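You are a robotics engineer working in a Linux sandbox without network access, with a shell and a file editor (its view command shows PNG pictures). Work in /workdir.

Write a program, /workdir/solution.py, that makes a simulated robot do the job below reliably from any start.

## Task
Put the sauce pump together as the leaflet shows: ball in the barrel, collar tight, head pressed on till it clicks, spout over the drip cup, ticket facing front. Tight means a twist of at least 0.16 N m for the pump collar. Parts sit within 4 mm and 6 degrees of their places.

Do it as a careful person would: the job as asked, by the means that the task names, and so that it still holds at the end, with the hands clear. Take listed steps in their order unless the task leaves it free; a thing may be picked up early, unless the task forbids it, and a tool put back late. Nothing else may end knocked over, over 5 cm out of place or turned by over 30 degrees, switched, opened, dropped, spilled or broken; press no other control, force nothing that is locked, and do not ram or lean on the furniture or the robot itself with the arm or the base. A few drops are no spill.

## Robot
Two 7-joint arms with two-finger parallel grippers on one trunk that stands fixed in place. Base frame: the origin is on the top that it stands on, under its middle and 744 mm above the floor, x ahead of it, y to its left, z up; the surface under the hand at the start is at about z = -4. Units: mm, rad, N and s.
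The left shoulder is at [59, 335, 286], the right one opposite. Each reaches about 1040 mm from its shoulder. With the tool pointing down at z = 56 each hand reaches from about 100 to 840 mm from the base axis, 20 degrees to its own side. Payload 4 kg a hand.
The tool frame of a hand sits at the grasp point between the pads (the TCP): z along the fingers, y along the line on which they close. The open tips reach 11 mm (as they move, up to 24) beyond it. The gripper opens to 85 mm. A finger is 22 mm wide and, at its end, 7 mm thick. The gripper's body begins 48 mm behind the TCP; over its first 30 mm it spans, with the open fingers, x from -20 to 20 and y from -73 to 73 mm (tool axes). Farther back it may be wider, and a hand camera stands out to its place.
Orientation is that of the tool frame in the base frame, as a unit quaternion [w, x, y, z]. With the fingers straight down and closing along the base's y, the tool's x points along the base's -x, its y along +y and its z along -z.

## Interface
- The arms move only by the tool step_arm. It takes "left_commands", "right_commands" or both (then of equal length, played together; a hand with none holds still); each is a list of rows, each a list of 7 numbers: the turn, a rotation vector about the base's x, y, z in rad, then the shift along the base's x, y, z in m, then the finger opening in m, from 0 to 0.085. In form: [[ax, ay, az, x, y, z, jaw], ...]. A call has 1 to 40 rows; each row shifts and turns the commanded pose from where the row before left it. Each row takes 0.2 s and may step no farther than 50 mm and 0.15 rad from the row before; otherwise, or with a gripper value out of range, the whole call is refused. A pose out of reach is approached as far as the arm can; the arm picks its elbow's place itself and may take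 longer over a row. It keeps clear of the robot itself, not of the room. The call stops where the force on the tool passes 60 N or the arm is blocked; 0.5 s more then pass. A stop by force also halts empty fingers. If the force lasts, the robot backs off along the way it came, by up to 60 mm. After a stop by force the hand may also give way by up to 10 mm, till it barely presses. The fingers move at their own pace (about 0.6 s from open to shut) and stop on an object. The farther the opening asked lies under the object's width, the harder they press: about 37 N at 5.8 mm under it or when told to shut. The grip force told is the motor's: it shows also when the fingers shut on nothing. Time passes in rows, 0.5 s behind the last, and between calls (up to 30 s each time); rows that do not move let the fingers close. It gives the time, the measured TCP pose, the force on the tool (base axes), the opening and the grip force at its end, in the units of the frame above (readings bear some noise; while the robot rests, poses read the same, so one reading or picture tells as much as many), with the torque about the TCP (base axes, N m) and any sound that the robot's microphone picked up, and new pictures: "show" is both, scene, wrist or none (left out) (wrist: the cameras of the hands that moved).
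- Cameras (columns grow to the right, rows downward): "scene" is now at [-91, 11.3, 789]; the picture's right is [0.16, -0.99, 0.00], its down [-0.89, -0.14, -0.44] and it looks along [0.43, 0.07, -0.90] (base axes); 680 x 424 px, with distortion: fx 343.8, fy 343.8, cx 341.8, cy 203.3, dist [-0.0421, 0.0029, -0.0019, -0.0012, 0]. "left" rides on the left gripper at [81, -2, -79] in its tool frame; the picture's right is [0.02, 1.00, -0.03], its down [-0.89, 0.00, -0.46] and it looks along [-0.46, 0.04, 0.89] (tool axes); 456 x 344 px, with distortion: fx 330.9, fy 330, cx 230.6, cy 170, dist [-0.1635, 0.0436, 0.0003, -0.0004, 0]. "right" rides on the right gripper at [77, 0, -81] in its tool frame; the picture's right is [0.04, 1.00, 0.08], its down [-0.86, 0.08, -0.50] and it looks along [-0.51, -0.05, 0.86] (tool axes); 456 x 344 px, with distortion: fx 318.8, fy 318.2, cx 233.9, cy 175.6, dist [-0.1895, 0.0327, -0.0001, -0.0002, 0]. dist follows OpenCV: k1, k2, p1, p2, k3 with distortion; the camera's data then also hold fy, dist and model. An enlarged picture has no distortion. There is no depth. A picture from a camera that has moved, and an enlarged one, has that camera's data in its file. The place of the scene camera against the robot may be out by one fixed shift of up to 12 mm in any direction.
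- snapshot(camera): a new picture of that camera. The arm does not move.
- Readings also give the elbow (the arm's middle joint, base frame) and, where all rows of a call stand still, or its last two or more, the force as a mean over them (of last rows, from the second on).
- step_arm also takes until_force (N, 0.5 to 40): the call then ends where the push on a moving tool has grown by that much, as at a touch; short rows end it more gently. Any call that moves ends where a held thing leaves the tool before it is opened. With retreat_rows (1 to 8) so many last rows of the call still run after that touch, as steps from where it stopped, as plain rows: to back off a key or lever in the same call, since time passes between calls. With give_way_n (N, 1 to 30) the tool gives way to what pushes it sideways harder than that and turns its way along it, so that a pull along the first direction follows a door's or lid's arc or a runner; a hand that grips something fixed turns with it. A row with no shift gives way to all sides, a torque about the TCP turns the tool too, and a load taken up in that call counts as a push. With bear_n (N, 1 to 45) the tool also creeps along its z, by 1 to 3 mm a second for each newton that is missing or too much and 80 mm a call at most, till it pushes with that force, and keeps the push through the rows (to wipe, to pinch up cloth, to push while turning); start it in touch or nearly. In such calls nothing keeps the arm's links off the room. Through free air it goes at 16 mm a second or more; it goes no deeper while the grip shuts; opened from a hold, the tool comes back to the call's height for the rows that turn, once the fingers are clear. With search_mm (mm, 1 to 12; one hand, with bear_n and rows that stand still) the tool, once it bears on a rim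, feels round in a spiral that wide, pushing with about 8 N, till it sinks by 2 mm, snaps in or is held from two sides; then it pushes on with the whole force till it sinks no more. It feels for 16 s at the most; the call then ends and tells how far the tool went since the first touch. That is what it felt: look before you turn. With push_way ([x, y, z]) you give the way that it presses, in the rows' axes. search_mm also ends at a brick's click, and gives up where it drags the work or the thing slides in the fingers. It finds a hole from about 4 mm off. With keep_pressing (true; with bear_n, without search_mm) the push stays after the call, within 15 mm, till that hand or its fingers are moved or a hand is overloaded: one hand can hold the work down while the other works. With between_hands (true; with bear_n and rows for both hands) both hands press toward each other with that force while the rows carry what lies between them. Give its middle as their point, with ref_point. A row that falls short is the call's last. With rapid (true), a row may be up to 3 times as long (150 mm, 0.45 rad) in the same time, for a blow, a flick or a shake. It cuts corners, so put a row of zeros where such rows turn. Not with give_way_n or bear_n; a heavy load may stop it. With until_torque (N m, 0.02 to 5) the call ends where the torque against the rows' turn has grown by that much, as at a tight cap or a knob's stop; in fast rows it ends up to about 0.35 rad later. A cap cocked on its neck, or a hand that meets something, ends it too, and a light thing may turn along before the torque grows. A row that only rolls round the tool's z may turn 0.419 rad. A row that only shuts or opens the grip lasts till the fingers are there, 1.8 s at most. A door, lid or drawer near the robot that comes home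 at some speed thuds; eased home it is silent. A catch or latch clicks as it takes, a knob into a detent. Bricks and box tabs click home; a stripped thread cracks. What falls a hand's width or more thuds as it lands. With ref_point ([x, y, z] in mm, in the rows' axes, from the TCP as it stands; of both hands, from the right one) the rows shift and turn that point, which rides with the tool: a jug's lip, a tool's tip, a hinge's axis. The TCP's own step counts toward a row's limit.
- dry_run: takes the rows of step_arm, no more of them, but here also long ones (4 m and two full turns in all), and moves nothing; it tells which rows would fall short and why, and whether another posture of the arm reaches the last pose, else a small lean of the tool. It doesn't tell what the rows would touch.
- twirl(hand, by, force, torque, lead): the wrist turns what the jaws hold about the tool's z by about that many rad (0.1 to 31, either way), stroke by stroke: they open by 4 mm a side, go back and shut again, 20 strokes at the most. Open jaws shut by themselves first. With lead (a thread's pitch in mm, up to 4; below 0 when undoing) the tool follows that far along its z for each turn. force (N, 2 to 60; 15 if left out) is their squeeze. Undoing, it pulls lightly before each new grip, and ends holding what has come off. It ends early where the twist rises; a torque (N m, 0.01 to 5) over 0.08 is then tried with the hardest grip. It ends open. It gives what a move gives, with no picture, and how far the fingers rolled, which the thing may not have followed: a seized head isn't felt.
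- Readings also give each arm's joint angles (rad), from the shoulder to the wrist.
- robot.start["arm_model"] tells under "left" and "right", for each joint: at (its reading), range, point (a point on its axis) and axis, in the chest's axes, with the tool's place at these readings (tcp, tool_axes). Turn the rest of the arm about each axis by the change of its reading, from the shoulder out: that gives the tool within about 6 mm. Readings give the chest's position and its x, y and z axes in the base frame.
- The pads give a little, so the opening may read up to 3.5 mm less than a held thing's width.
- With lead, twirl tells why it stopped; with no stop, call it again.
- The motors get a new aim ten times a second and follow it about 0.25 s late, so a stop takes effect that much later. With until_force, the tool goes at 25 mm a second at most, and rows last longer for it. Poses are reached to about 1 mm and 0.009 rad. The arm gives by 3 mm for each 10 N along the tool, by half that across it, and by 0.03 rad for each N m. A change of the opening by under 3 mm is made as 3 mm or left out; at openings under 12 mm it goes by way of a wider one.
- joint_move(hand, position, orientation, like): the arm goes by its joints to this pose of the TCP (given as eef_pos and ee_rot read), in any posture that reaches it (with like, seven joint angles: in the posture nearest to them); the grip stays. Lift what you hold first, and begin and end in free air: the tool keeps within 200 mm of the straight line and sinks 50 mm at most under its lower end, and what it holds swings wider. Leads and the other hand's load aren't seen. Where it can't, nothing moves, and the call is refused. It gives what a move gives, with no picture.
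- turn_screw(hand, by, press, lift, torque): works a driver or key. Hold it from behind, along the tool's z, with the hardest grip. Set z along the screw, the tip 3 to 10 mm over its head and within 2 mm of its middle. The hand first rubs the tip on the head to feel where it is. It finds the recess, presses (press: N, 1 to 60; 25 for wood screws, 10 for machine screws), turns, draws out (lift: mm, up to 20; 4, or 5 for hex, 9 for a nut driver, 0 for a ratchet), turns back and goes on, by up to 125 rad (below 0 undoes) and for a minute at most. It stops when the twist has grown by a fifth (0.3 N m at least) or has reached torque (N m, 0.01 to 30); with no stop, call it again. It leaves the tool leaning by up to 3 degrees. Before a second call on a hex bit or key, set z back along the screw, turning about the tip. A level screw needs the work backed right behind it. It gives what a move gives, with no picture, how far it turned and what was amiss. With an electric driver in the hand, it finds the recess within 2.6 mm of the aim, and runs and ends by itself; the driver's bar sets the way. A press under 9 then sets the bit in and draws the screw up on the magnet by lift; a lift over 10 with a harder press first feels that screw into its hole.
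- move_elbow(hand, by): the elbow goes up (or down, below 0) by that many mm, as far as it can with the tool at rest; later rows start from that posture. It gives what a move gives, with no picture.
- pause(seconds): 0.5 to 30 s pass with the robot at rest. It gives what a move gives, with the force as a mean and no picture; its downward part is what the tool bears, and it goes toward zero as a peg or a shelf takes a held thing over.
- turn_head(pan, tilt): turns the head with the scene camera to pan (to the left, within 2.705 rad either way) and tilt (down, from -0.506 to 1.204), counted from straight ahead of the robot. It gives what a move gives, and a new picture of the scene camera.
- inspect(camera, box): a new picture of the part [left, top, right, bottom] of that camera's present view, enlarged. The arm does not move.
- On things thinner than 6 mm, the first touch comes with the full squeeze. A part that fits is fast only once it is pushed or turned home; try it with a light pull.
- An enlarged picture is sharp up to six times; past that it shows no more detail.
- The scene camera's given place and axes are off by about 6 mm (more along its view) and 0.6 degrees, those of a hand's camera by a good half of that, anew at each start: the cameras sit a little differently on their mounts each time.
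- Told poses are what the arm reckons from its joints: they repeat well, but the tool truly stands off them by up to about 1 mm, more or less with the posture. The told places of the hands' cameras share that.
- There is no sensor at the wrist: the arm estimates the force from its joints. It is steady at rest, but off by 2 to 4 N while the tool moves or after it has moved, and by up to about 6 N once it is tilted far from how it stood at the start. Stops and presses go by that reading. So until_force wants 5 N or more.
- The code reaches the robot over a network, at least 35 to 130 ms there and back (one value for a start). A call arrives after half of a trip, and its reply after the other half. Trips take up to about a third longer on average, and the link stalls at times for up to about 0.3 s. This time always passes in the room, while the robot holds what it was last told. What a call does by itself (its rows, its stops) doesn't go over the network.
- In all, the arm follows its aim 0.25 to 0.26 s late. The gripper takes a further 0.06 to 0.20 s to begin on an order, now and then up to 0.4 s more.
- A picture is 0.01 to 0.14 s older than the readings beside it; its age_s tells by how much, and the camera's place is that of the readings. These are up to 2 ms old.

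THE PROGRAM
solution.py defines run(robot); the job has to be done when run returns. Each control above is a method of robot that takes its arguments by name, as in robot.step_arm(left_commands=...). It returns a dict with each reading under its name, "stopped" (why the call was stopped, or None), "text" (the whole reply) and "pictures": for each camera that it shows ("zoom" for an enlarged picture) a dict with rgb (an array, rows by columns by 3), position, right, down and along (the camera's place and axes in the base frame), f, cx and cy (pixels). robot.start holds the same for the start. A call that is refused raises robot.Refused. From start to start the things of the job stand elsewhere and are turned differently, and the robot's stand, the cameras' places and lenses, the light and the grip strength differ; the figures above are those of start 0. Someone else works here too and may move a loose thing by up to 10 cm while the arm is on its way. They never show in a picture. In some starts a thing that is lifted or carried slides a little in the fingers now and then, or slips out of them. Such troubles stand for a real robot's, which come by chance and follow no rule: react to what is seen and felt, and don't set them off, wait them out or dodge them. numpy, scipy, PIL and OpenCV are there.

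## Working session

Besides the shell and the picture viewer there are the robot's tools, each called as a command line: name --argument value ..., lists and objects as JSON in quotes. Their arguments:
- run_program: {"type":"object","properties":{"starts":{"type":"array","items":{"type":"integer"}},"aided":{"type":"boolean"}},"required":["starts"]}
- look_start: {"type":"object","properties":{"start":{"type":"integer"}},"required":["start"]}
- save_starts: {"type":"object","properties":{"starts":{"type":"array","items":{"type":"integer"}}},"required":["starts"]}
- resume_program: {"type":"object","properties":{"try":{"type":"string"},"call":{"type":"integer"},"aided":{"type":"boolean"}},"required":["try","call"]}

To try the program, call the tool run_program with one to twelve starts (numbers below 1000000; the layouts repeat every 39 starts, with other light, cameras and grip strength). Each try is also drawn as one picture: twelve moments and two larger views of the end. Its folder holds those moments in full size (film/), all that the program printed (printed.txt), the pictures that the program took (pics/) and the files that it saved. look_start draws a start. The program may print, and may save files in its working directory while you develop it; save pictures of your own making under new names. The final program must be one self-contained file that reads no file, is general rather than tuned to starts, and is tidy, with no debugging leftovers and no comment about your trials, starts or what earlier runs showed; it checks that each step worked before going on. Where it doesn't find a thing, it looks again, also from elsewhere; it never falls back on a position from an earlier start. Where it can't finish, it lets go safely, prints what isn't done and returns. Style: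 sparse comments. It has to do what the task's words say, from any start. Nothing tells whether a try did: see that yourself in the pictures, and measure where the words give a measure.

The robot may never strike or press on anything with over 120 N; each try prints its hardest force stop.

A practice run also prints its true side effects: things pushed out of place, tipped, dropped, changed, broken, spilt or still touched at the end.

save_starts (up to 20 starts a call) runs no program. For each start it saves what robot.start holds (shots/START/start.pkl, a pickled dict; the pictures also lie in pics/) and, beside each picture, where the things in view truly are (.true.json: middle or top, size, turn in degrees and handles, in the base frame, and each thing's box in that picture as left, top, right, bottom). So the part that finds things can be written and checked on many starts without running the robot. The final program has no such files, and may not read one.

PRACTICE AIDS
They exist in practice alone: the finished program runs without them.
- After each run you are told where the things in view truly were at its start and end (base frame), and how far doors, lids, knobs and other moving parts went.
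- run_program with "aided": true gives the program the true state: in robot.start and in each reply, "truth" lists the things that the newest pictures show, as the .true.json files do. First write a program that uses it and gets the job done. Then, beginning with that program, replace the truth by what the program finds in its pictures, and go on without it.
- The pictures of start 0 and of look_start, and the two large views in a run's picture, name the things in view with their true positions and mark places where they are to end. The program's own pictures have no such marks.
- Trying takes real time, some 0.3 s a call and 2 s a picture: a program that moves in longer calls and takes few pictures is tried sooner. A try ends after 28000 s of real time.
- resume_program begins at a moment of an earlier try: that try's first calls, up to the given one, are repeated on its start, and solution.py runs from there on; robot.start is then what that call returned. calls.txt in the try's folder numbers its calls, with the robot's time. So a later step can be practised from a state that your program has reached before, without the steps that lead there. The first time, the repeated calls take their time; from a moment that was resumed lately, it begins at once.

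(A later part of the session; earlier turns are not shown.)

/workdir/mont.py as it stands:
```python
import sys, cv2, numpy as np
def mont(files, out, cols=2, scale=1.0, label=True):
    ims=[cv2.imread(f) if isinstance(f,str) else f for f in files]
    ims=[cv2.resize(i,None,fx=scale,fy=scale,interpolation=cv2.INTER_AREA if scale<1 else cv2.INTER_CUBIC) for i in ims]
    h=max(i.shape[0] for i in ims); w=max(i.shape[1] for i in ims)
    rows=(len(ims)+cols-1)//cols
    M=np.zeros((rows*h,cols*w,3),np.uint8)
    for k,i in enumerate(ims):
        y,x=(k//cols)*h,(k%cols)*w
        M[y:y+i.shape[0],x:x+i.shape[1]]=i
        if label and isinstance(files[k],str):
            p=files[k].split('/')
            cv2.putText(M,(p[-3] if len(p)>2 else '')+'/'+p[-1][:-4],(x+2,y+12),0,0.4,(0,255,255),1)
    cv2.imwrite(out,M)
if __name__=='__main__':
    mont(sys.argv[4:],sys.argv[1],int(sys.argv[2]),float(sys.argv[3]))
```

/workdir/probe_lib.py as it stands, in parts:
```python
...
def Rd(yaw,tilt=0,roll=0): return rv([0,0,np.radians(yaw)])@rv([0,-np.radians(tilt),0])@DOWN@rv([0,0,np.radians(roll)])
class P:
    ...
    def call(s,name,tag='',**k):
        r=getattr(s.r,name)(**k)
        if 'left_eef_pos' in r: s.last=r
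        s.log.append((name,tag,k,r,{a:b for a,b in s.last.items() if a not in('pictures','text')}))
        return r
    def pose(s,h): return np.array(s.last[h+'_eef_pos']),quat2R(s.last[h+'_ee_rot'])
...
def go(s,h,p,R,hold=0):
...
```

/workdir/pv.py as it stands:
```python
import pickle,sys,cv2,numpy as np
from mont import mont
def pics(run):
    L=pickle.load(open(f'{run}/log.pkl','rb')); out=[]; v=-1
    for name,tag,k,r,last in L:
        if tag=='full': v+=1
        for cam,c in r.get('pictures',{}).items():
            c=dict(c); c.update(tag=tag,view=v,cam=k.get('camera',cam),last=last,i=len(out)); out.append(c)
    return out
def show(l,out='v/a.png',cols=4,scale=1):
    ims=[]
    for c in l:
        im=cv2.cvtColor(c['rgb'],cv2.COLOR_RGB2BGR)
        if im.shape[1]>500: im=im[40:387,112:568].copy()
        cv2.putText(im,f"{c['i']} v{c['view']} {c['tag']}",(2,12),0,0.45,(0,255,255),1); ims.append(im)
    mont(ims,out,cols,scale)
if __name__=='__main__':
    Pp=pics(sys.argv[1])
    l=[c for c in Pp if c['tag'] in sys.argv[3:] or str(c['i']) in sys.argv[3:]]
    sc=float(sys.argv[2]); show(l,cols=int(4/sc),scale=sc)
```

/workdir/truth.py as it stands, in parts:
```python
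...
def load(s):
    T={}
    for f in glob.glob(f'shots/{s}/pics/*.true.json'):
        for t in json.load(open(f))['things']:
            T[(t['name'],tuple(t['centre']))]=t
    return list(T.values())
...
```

View /workdir/v/a.png

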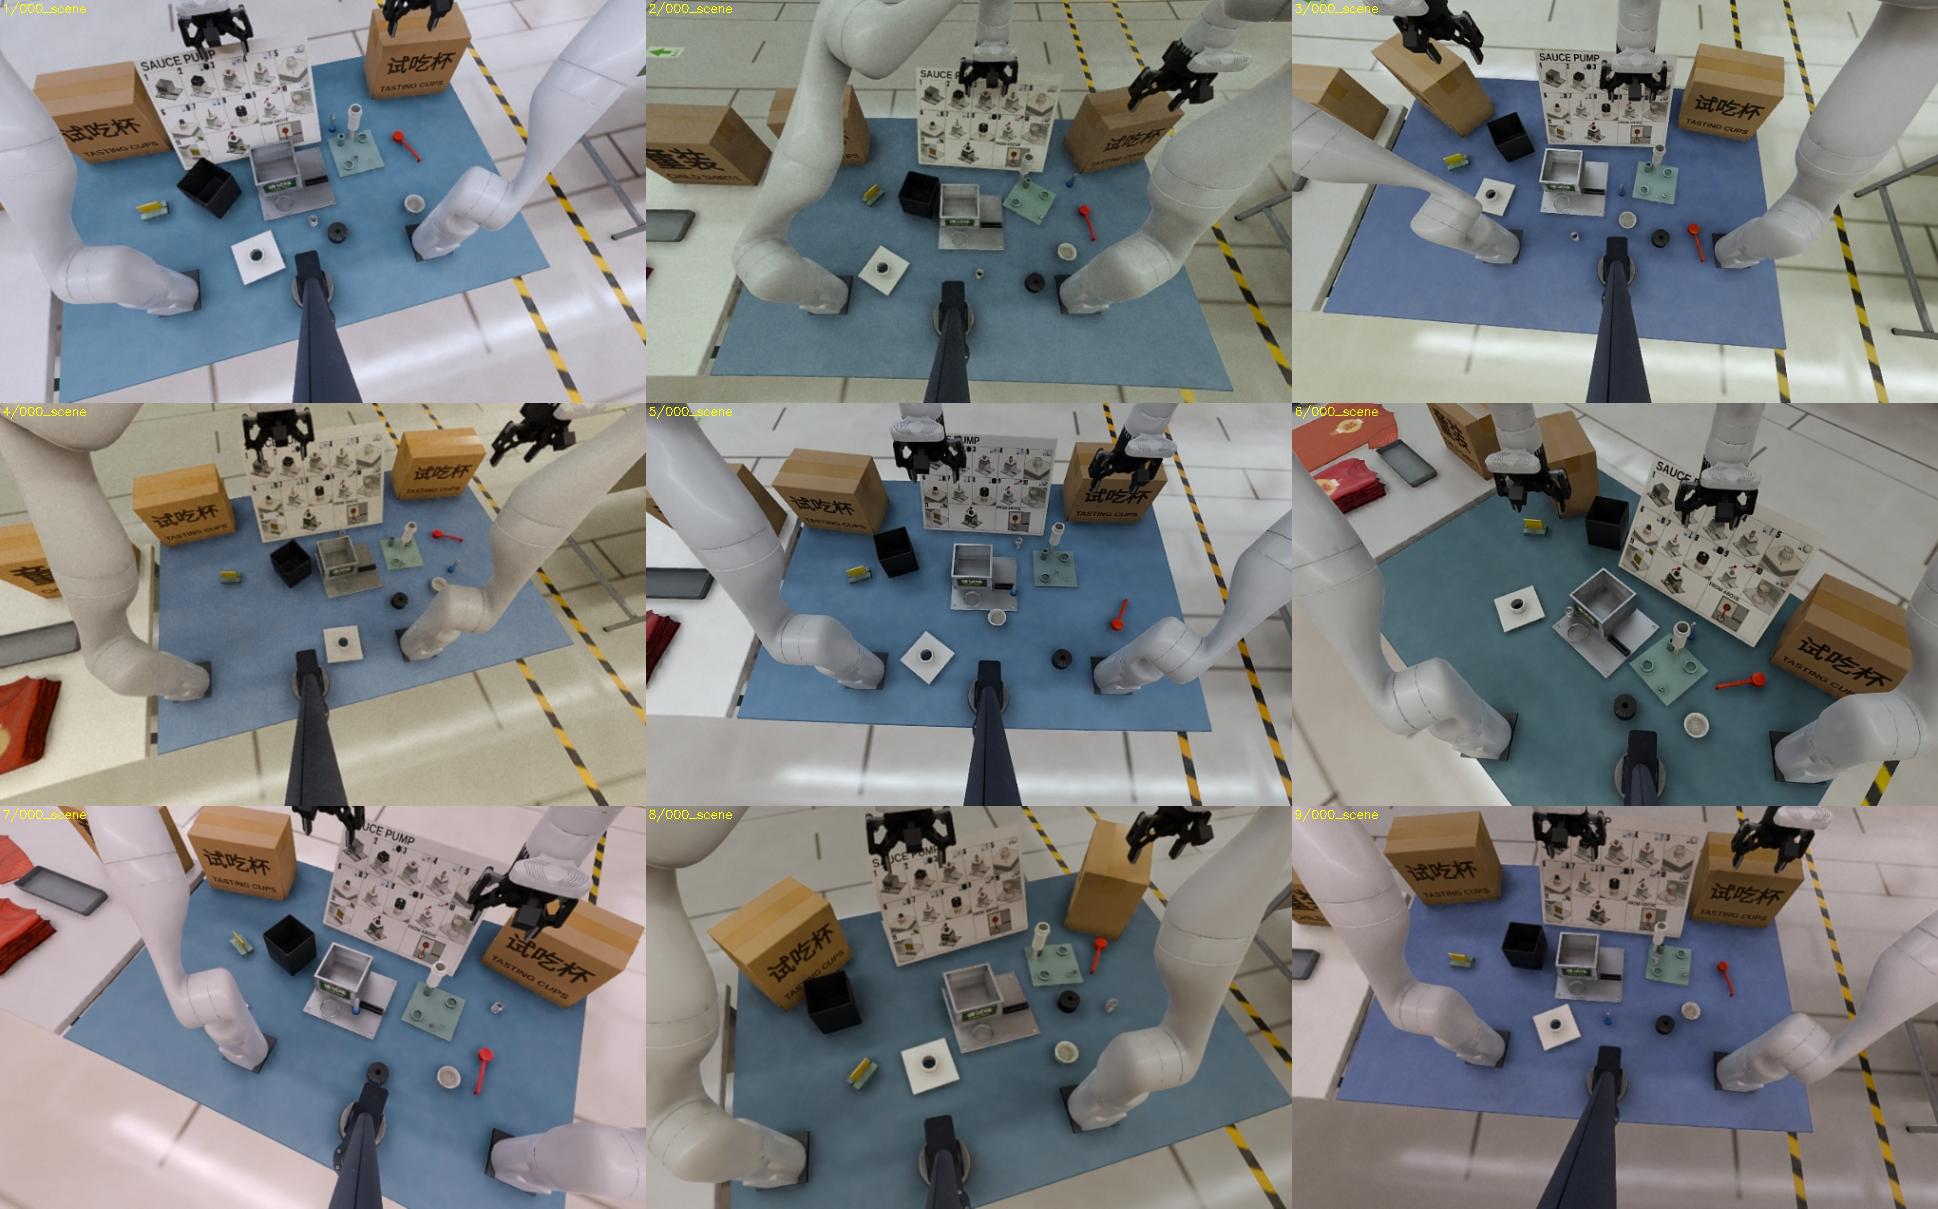

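View /workdir/v/b.png

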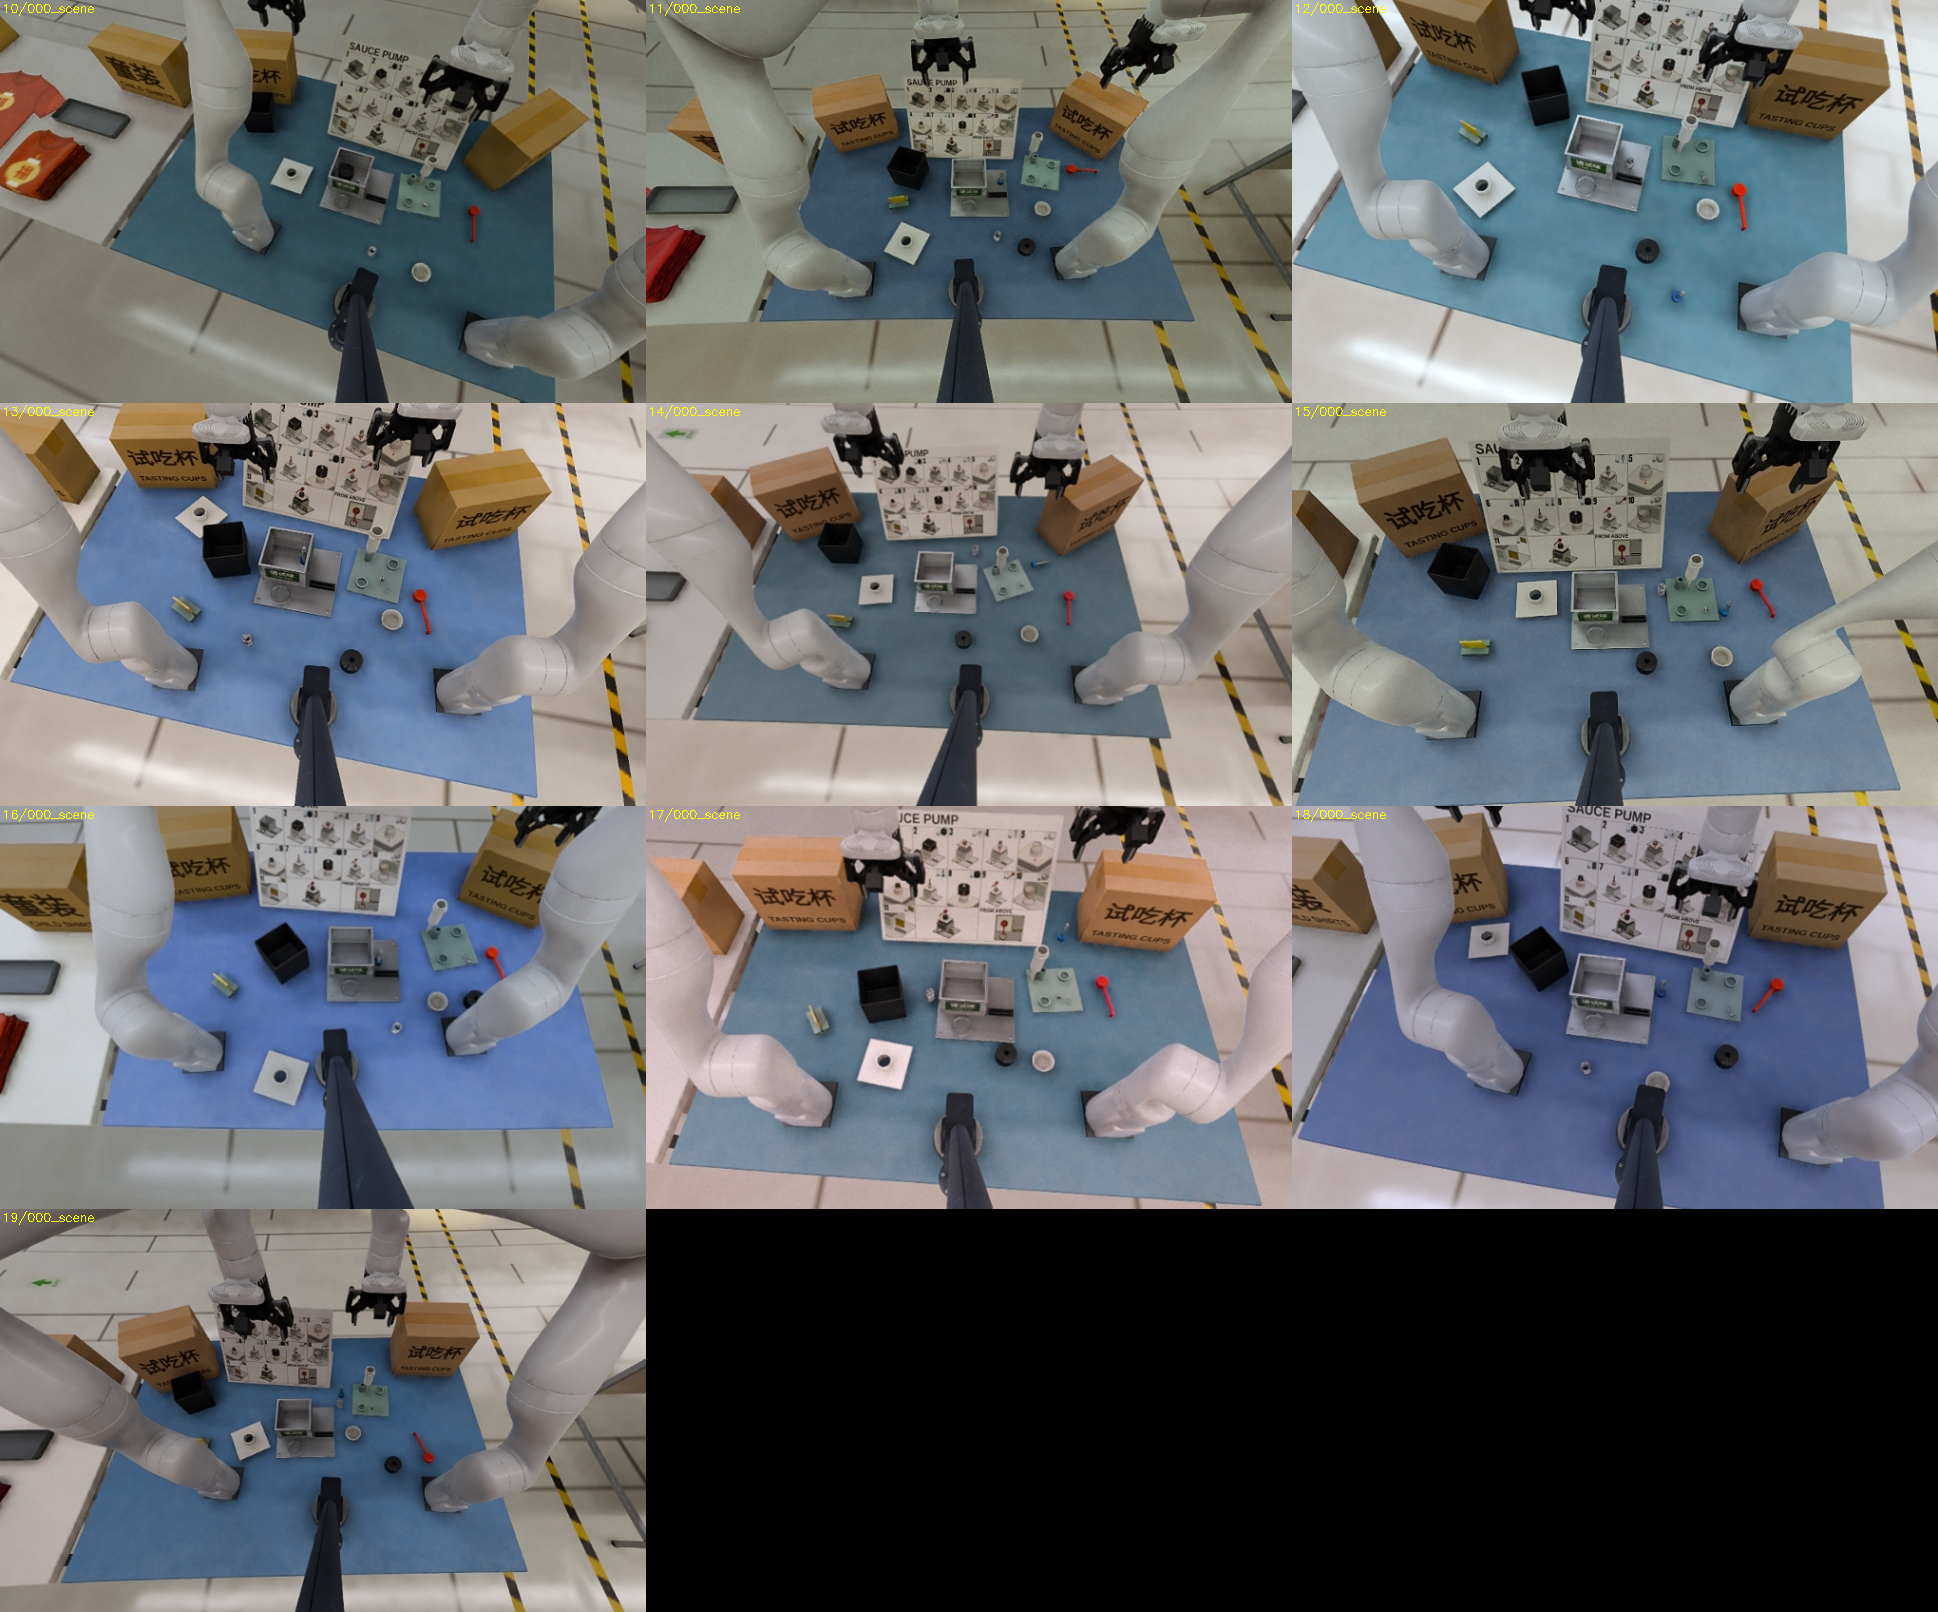

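```bash
cd /workdir && python3 - <<'E'
import pv
P=pv.pics('runs/005_start0')
from collections import defaultdict
d=defaultdict(list)
for c in P: d[c['tag']].append(c['i'])
print(dict(d))
l=[c for c in P if c['tag']=='spring'][:6]+[c for c in P if c['tag']=='board'][:4]+[c for c in P if c['tag']=='head'][1:3]
pv.show(l,cols=4)
E
```

```text
{'full': [0, 8, 16, 30, 43, 56, 73, 81, 90, 107, 116, 125, 129, 138, 146, 159, 173], 'barrel': [1, 9, 18, 31, 46, 59, 74, 82, 93, 140, 149, 160, 175], 'barreltop': [2, 10, 19, 32, 47, 60, 75, 83, 94, 141, 150, 161, 176], 'ball': [3, 11, 20, 33, 48, 61, 76, 84, 95, 142, 151, 162], 'plunger': [4, 12, 22, 35, 63, 77, 85, 97, 164], 'board': [5, 15, 26, 39, 52, 68, 80, 86, 102, 143, 155, 168], 'stand': [6, 27, 40, 53, 69, 87, 103, 112, 122, 134, 144, 156, 169, 177], 'leaflet': [7, 72, 89, 106, 115, 137, 145, 172, 180], 'cup': [13, 23, 36, 50, 64, 78, 98, 153, 165], 'head': [14, 25, 38, 67, 79, 101, 167], 'lid': [17, 45, 58, 92, 109, 118, 127, 131, 148], 'spring': [21, 34, 49, 62, 96, 110, 119, 132, 152, 163], 'collar': [24, 37, 51, 66, 100, 111, 121, 154, 166], 'slot': [28, 41, 54, 70, 88, 104, 113, 123, 135, 157, 170, 178], 'ring': [29, 42, 55, 71, 105, 114, 124, 136, 158, 171, 179], 'pot': [44, 57, 91, 108, 117, 126, 130, 139, 147, 174], 'ticket': [65, 99, 120, 128, 133]}
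```

View /workdir/v/a.png

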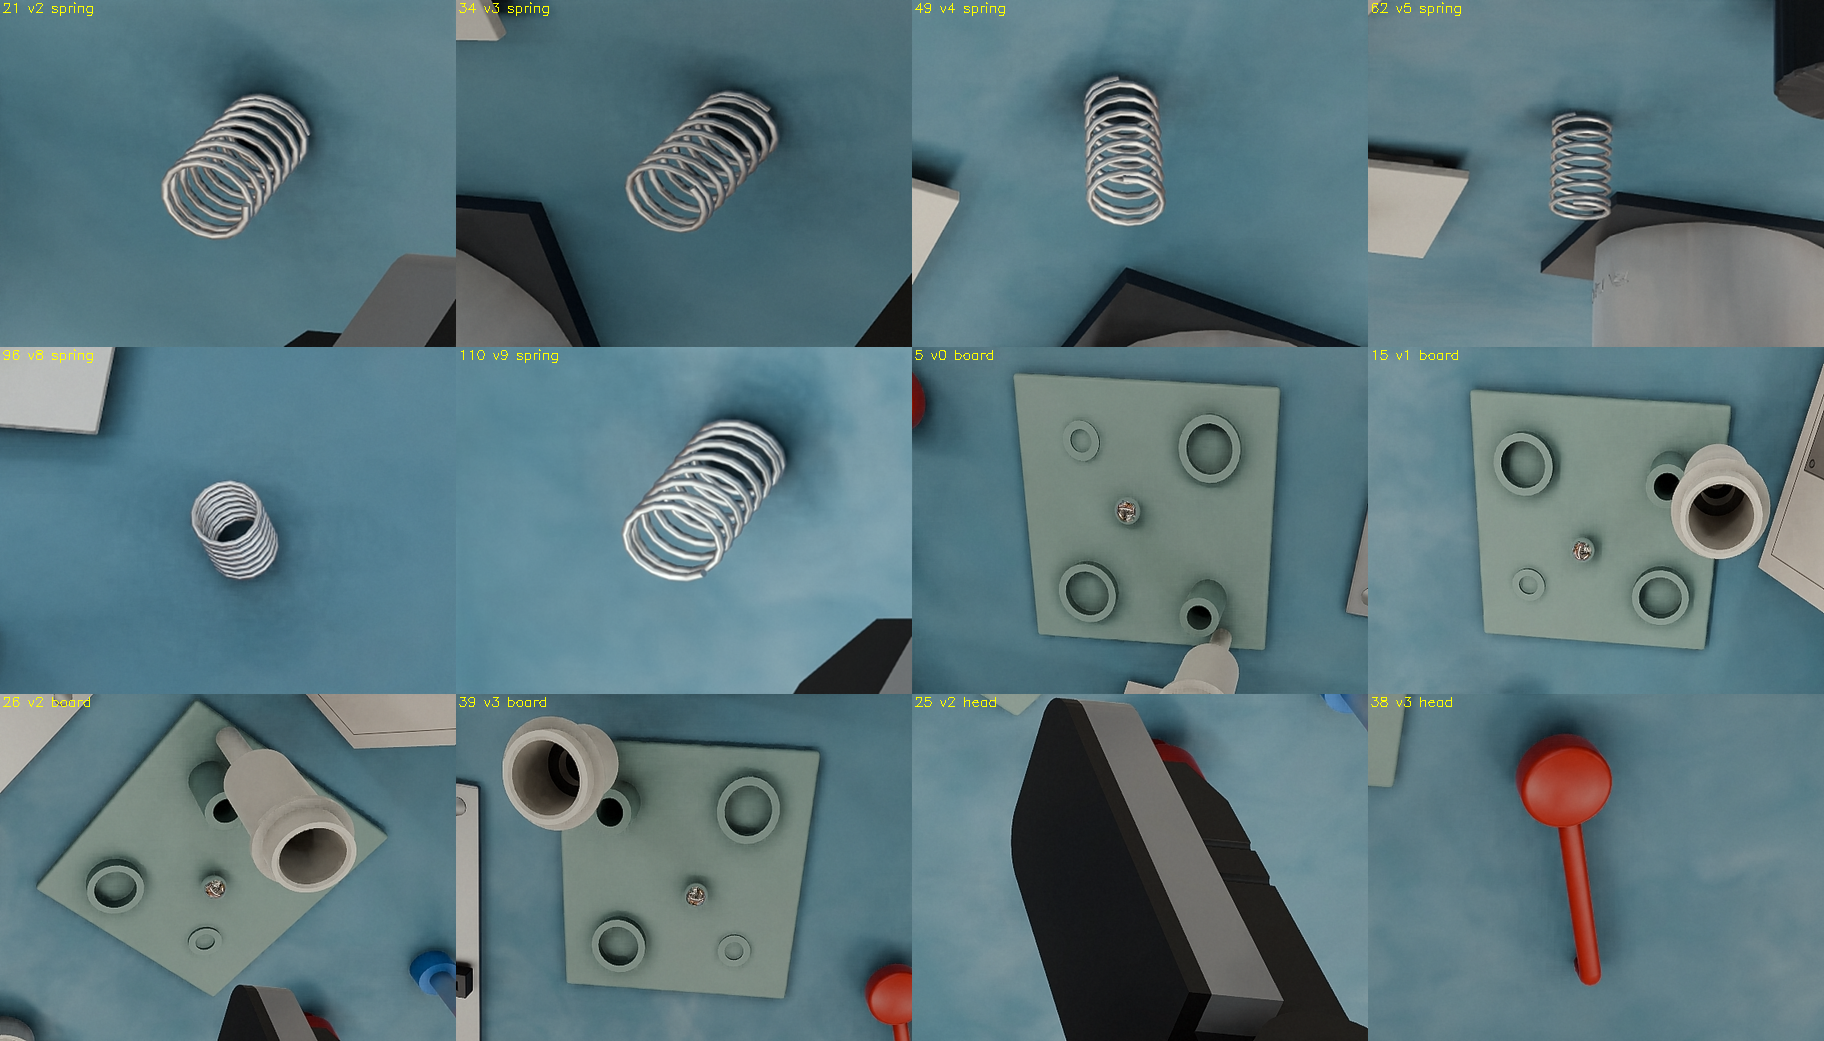

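```bash
cd /workdir && df -h . | tail -1 && du -sh runs && ls runs/008_start0 && ls runs/008_start0/pics | head -5 && head -5 runs/008_start0/calls.txt && python3 - <<'E'
import pickle,numpy as np
np.set_printoptions(precision=2,suppress=True,linewidth=170)
S=pickle.load(open('shots/0/start.pkl','rb'))
print(S.keys()); print(S['arm_model']['left'])
for s in range(20):
    S=pickle.load(open(f'shots/{s}/start.pkl','rb'))
    print(s,S['left_eef_pos'],S['right_eef_pos'],S['left_joint angles'][6],S['right_joint angles'][6],[ (round(c['f']),c['rgb'].shape[:2]) for c in S['pictures'].values()],np.array(S['pictures']['scene']['position']))
E
```

```text
/dev/vda        252G  1.7G   80G   3% /
300M	runs
calls.txt
film
film.png
log.pkl
pics
printed.txt
solution.py
000_left.json
000_left.png
000_right.json
000_right.png
000_scene.json
1 12.8 s step_arm
2 13.5 s step_arm
3 13.6 s dry_run
4 19.3 s step_arm
5 20.9 s step_arm
dict_keys(['stopped', 'text', 't', 'left_eef_pos', 'left_ee_rot', 'left_force', 'left_torque', 'left_opening', 'left_grip_force', 'left_joint angles', 'left_elbow', 'right_eef_pos', 'right_ee_rot', 'right_force', 'right_torque', 'right_opening', 'right_grip_force', 'right_joint angles', 'right_elbow', 'chest position', 'chest axes', 'head pan, tilt', 'pictures', 'arm_model'])
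{'at': [-0.18361, 0.49707, 0.59446, 1.31982, -0.27419, 1.40569, -2.37504], 'range': [[-3.05433, 3.05433], [-2.19911, 2.19911], [-3.05433, 3.05433], [0.03491, 2.53073], [-3.05433, 3.05433], [-2.04204, 2.04204], [-3.05433, 3.05433]], 'point': [[60.0, 330.0, -128.3], [59.0, 335.3, 0.0], [156.5, 359.9, 185.0], [259.2, 373.6, 368.2], [411.4, 511.5, 332.2], [486.8, 583.8, 314.8], [486.9, 583.7, 147.3]], 'axis': [[0.0, 0.0, -1.0], [-0.1826, 0.9832, 0.0], [0.4688, 0.0871, 0.879], [-0.6354, 0.7246, 0.2671], [0.7108, 0.6839, -0.1644], [-0.6933, 0.7206, 0.0001], [-0.0001, 0.0, -1.0]], 'slides': [False, False, False, False, False, False, False], 'tcp': [486.9, 583.7, 5.3], 'tool_axes': [[-1.0, 0.0005, 0.0001], [0.0004, 1.0, 0.0], [-0.0001, 0.0, -1.0]]}
0 [487.3, 583.7, 291.3] [375.6, -12.9, 351.2] -2.375 2.365 [(344, (424, 680)), (319, (344, 456)), (331, (344, 456))] [-91.   11.3 789. ]
1 [535.6, 92.3, 268.6] [485.2, -336.3, 298.7] 2.44 2.62 [(315, (424, 680)), (316, (344, 456)), (330, (344, 456))] [-98.9 -12.7 783.3]
2 [535.5, -90.3, 262.4] [422.7, -463.4, 313.4] 2.436 -2.494 [(300, (424, 680)), (327, (344, 456)), (280, (344, 456))] [-87.7  -0.3 791. ]
3 [410.2, 357.1, 348.6] [375.0, -28.5, 273.8] 2.463 2.374 [(282, (424, 680)), (351, (344, 456)), (312, (344, 456))] [-97.6   1.  783.3]
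4 [459.6, -17.5, 375.6] [409.8, -587.1, 333.5] 2.423 -2.395 [(278, (424, 680)), (306, (344, 456)), (337, (344, 456))] [-93.7 -11.4 786.8]
5 [440.3, 132.8, 313.8] [459.5, -290.9, 280.1] 2.45 2.32 [(305, (424, 680)), (299, (344, 456)), (336, (344, 456))] [-93.3   1.1 786.4]
6 [484.0, 248.4, 266.0] [446.7, -108.4, 282.9] 2.461 2.409 [(368, (424, 680)), (342, (344, 456)), (291, (344, 456))] [-83.6   6.1 794.9]
7 [467.0, 278.3, 344.5] [362.9, -100.4, 344.7] 2.419 2.409 [(336, (424, 680)), (271, (344, 456)), (322, (344, 456))] [-95.5  27.5 789. ]
8 [458.7, -27.8, 372.1] [472.0, -519.6, 317.0] 2.414 -2.482 [(373, (424, 680)), (340, (344, 456)), (320, (344, 456))] [-86.  -12.4 793.4]
9 [443.4, 121.6, 309.8] [461.8, -287.5, 306.2] 2.435 2.407 [(309, (424, 680)), (316, (344, 456)), (316, (344, 456))] [-98.    6.8 783.3]
10 [517.0, 462.1, 323.9] [376.1, -15.5, 369.1] -2.649 2.363 [(299, (424, 680)), (327, (344, 456)), (318, (344, 456))] [-96.8  29.3 788.8]
11 [459.0, 11.1, 372.9] [442.6, -444.6, 346.6] 2.475 -2.527 [(259, (424, 680)), (320, (344, 456)), (295, (344, 456))] [-88.9  -5.5 790.1]
12 [506.7, 193.9, 274.3] [430.7, -160.6, 276.8] 2.506 2.489 [(367, (424, 680)), (292, (344, 456)), (303, (344, 456))] [-94.6  12.2 786.3]
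13 [421.7, 183.4, 275.1] [440.6, -131.5, 323.1] 2.478 2.456 [(346, (424, 680)), (323, (344, 456)), (303, (344, 456))] [-92.6   5.9 787.2]
14 [480.3, 254.8, 319.0] [438.4, -139.0, 314.5] 2.539 2.466 [(289, (424, 680)), (308, (344, 456)), (283, (344, 456))] [-89.3   3.9 789.7]
15 [368.8, 75.0, 342.4] [352.5, -295.3, 359.9] 2.384 2.327 [(363, (424, 680)), (309, (344, 456)), (282, (344, 456))] [-89.7  -3.2 789.3]
16 [455.4, -66.9, 372.4] [418.8, -466.7, 275.0] 2.36 -2.433 [(331, (424, 680)), (305, (344, 456)), (298, (344, 456))] [-100.9   -4.1  781.3]
17 [433.2, 154.7, 272.3] [479.9, -255.8, 337.3] 2.468 2.506 [(363, (424, 680)), (316, (344, 456)), (328, (344, 456))] [-90.1   2.5 789. ]
18 [525.1, 485.6, 271.5] [374.8, -31.5, 267.5] -2.557 2.354 [(382, (424, 680)), (341, (344, 456)), (275, (344, 456))] [-92.8  15.1 788.1]
19 [335.2, 170.5, 363.5] [450.8, -91.0, 308.4] 2.616 2.464 [(261, (424, 680)), (300, (344, 456)), (338, (344, 456))] [-87.9   4.1 790.9]
```

```bash
cd /workdir && cat > solution.py <<'E'
import sys; sys.path.insert(0,'/workdir')
from probe_lib import *
def run(robot):
    np.set_printoptions(precision=2,suppress=True,linewidth=170)
    p=P(robot); h='right'
    go(p,h,[330,100,230],Rd(100))
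    p0,R0=p.pose(h); c=np.zeros(3); out=open('o.txt','w')
    def st(ds,**k):
        nonlocal c
        rows=[[0,0,0,*[x/1000 for x in d],0.085] for d in ds]; c=c+np.sum(ds,0)
        t=p.last['t']; p.call('step_arm',right_commands=rows,**k); q,R=p.pose(h)
        print(np.array(ds[0]),len(ds),'cmd',c,'got',q-p0,'err',q-p0-c,'rot',Rot.from_matrix(R@R0.T).as_rotvec()*1000,round(p.last['t']-t,2),file=out)
    for i in range(3): st([[0,0,0]])
    st([[0,0,0]]*8)
    for i in range(5): st([[0.3,0,0]])
    for i in range(5): st([[-0.3,0,0]])
    for i in range(4): st([[0,0.3,0]])
    for i in range(4): st([[0,-0.3,0]])
    for i in range(4): st([[0,0,-3]])
    for i in range(3): st([[0.3,0,-3]])
    for i in range(3): st([[0,-0.3,-3]])
    for i in range(3): st([[0,0,-3]],until_force=6)
    st([[0,0,10]]);st([[0,0,-10]]);st([[0,0,5],[0,0,-5]]);st([[0.5,0,5],[0,0,-5]]);st([[0,0.5,5],[0,0,-5]])
E
```

```text
(no output)
```

run_program --starts '[0]'

```text
start 0: the program ran to its end; ended at 39 s after 42 calls; force stops 0; side effects: none; picture: runs/014_start0/film.png
truly, at the start (base frame, mm): square sauce pot middle [421.0, 352.0, 45.0], turned -25.0 degrees; sauce pot lid middle [225.0, 323.0, 10.0], turned -176.0 degrees; pump barrel middle [436.0, -41.0, 64.0], turned -121.0 degrees; valve ball middle [370.0, -92.0, 8.0], turned 73.0 degrees; pump spring middle [150.0, 214.0, 13.0], turned -60.0 degrees; pump plunger middle [396.0, -234.0, 29.0], turned -157.0 degrees; drip cup middle [205.0, -68.0, 8.0], turned -104.0 degrees; oyster sauce ticket middle [314.0, 524.0, 23.0], turned 71.0 degrees; pump collar middle [106.0, 84.0, 11.0], turned -159.0 degrees; pump head middle [284.0, -221.0, 9.0], turned -71.0 degrees; tasting cups carton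 middle [714.0, 575.0, 92.0], turned -100.0 degrees; ticket rest middle [314.0, 524.0, 3.0], turned -109.0 degrees; draining board middle [376.0, -82.0, 17.0], turned -90.0 degrees; leaflet middle [600.0, 99.0, 132.0], turned -100.0 degrees; child shirts carton middle [613.0, 958.0, 91.0], turned -97.0 degrees
truly, at the end (base frame, mm): square sauce pot middle [421.0, 352.0, 45.0], turned -25.0 degrees; sauce pot lid middle [225.0, 323.0, 10.0], turned -176.0 degrees; pump barrel middle [436.0, -41.0, 64.0], turned -121.0 degrees; pump spring middle [150.0, 214.0, 13.0], turned -60.0 degrees; drip cup middle [205.0, -68.0, 8.0], turned -104.0 degrees; oyster sauce ticket middle [314.0, 524.0, 23.0], turned 71.0 degrees; pump collar middle [106.0, 84.0, 11.0], turned -159.0 degrees; pump head middle [284.0, -221.0, 9.0], turned -71.0 degrees; draining board middle [376.0, -82.0, 17.0], turned -90.0 degrees; leaflet middle [600.0, 99.0, 132.0], turned -100.0 degrees; tasting cups carton middle [714.0, 575.0, 92.0], turned -100.0 degrees; ticket rest middle [314.0, 524.0, 3.0], turned -109.0 degrees; child shirts carton middle [613.0, 958.0, 91.0], turned -97.0 degrees
```

```bash
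cd /workdir && cat runs/014_start0/o.txt
```

```text
[0 0 0] 1 cmd [0. 0. 0.] got [ 0.  -0.1  0.1] err [ 0.  -0.1  0.1] rot [2.81 0.25 4.35] 0.8
[0 0 0] 1 cmd [0. 0. 0.] got [ 0.1 -0.1  0.1] err [ 0.1 -0.1  0.1] rot [2.81 0.25 4.35] 0.7
[0 0 0] 1 cmd [0. 0. 0.] got [ 0.  -0.1  0.1] err [ 0.  -0.1  0.1] rot [2.81 0.25 4.35] 0.7
[0 0 0] 8 cmd [0. 0. 0.] got [ 0.1 -0.1  0.1] err [ 0.1 -0.1  0.1] rot [2.81 0.25 4.35] 2.2
[0.3 0.  0. ] 1 cmd [0.3 0.  0. ] got [ 1.   0.3 -0.2] err [ 0.7  0.3 -0.2] rot [2.81 0.25 4.35] 0.7
[0.3 0.  0. ] 1 cmd [0.6 0.  0. ] got [ 0.9  0.3 -0.3] err [ 0.3  0.3 -0.3] rot [2.81 0.25 4.35] 0.8
[0.3 0.  0. ] 1 cmd [0.9 0.  0. ] got [ 1.   0.4 -0.2] err [ 0.1  0.4 -0.2] rot [2.81 0.25 4.35] 0.7
[0.3 0.  0. ] 1 cmd [1.2 0.  0. ] got [ 1.   0.3 -0.2] err [-0.2  0.3 -0.2] rot [2.81 0.25 4.35] 0.8
[0.3 0.  0. ] 1 cmd [1.5 0.  0. ] got [ 1.9  0.4 -0.2] err [ 0.4  0.4 -0.2] rot [2.81 0.25 4.35] 0.7
[-0.3  0.   0. ] 1 cmd [1.2 0.  0. ] got [ 1.8  0.4 -0.2] err [ 0.6  0.4 -0.2] rot [2.81 0.25 4.35] 0.8
[-0.3  0.   0. ] 1 cmd [0.9 0.  0. ] got [ 0.8  0.1 -0.3] err [-0.1  0.1 -0.3] rot [2.81 0.25 4.35] 0.7
[-0.3  0.   0. ] 1 cmd [0.6 0.  0. ] got [ 0.9  0.1 -0.2] err [ 0.3  0.1 -0.2] rot [2.81 0.25 4.35] 0.8
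[-0.3  0.   0. ] 1 cmd [0.3 0.  0. ] got [ 0.9  0.1 -0.3] err [ 0.6  0.1 -0.3] rot [2.81 0.25 4.35] 0.7
[-0.3  0.   0. ] 1 cmd [-0.  0.  0.] got [-0.2  0.  -0.1] err [-0.2  0.  -0.1] rot [2.81 0.25 4.35] 0.8
[0.  0.3 0. ] 1 cmd [-0.   0.3  0. ] got [ 0.4  0.  -0.4] err [ 0.4 -0.3 -0.4] rot [2.81 0.25 4.35] 0.7
[0.  0.3 0. ] 1 cmd [-0.   0.6  0. ] got [ 0.2  1.1 -0.6] err [ 0.2  0.5 -0.6] rot [2.81 0.25 4.35] 0.8
[0.  0.3 0. ] 1 cmd [-0.   0.9  0. ] got [ 0.2  1.  -0.5] err [ 0.2  0.1 -0.5] rot [2.81 0.25 4.35] 0.7
[0.  0.3 0. ] 1 cmd [-0.   1.2  0. ] got [ 0.2  1.  -0.5] err [ 0.2 -0.2 -0.5] rot [2.81 0.25 4.35] 0.8
[ 0.  -0.3  0. ] 1 cmd [-0.   0.9  0. ] got [ 0.2  1.  -0.5] err [ 0.2  0.1 -0.5] rot [2.81 0.25 4.35] 0.7
[ 0.  -0.3  0. ] 1 cmd [-0.   0.6  0. ] got [ 0.2  1.  -0.5] err [ 0.2  0.4 -0.5] rot [2.81 0.25 4.35] 0.8
[ 0.  -0.3  0. ] 1 cmd [-0.   0.3  0. ] got [ 0.2  1.  -0.5] err [ 0.2  0.7 -0.5] rot [2.81 0.25 4.35] 0.7
[ 0.  -0.3  0. ] 1 cmd [-0. -0.  0.] got [ 0.3  0.  -0.5] err [ 0.3  0.  -0.5] rot [2.81 0.25 4.35] 0.7
[ 0  0 -3] 1 cmd [-0. -0. -3.] got [ 0.6  0.1 -4. ] err [ 0.6  0.1 -1. ] rot [-0.    0.    4.35] 0.8
[ 0  0 -3] 1 cmd [-0. -0. -6.] got [ 0.3 -0.2 -6.7] err [ 0.3 -0.2 -0.7] rot [2.81 0.25 4.35] 0.7
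[ 0  0 -3] 1 cmd [-0. -0. -9.] got [ 0.5 -0.1 -9.1] err [ 0.5 -0.1 -0.1] rot [2.81 0.25 4.35] 0.8
[ 0  0 -3] 1 cmd [ -0.  -0. -12.] got [  0.6  -0.1 -12.7] err [ 0.6 -0.1 -0.7] rot [2.81 0.25 4.35] 0.7
[ 0.3  0.  -3. ] 1 cmd [  0.3  -0.  -15. ] got [  0.7   0.1 -15.1] err [ 0.4  0.1 -0.1] rot [2.81 0.25 4.35] 0.8
[ 0.3  0.  -3. ] 1 cmd [  0.6  -0.  -18. ] got [  0.8   0.  -18.7] err [ 0.2  0.  -0.7] rot [2.81 0.25 4.35] 0.9
[ 0.3  0.  -3. ] 1 cmd [  0.9  -0.  -21. ] got [  0.5  -0.3 -22.1] err [-0.4 -0.3 -1.1] rot [-0.    0.    4.35] 0.7
[ 0.  -0.3 -3. ] 1 cmd [  0.9  -0.3 -24. ] got [  0.9  -0.1 -24.8] err [-0.   0.2 -0.8] rot [2.81 0.25 4.35] 0.8
[ 0.  -0.3 -3. ] 1 cmd [  0.9  -0.6 -27. ] got [  1.2  -1.  -27.6] err [ 0.3 -0.4 -0.6] rot [-0.    0.    4.35] 0.7
[ 0.  -0.3 -3. ] 1 cmd [  0.9  -0.9 -30. ] got [  1.   -0.6 -30.6] err [ 0.1  0.3 -0.6] rot [-0.    0.    4.35] 0.8
[ 0  0 -3] 1 cmd [  0.9  -0.9 -33. ] got [  1.   -0.6 -33.7] err [ 0.1  0.3 -0.7] rot [-0.    0.    4.35] 0.8
[ 0  0 -3] 1 cmd [  0.9  -0.9 -36. ] got [  1.1  -0.9 -37.3] err [ 0.2 -0.  -1.3] rot [-0.    0.    4.35] 0.7
[ 0  0 -3] 1 cmd [  0.9  -0.9 -39. ] got [  1.   -0.7 -39.5] err [ 0.1  0.2 -0.5] rot [2.81 0.25 4.35] 0.8
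[ 0  0 10] 1 cmd [  0.9  -0.9 -29. ] got [  1.   -0.6 -29.7] err [ 0.1  0.3 -0.7] rot [2.81 0.25 4.35] 0.9
[  0   0 -10] 1 cmd [  0.9  -0.9 -39. ] got [  1.1  -1.6 -39.8] err [ 0.2 -0.7 -0.8] rot [-0.    0.    4.35] 0.7
[0 0 5] 2 cmd [  0.9  -0.9 -39. ] got [  0.9  -0.6 -39.5] err [-0.   0.3 -0.5] rot [-0.    0.    4.35] 1.0
[0.5 0.  5. ] 2 cmd [  1.4  -0.9 -39. ] got [  1.6  -1.5 -40. ] err [ 0.2 -0.6 -1. ] rot [-0.    0.    4.35] 0.9
[0.  0.5 5. ] 2 cmd [  1.4  -0.4 -39. ] got [  1.5  -0.4 -39.4] err [ 0.1 -0.  -0.4] rot [-0.    0.    4.35] 1.0
```

```bash
cd /workdir
python3 - <<'E'
import pv
P=pv.pics('runs/005_start0')
l=[c for c in P if c['tag']=='leaflet']+[c for c in P if c['tag']=='full'][12:15]
pv.show(l,cols=4)
E
```

```text
(no output)
```

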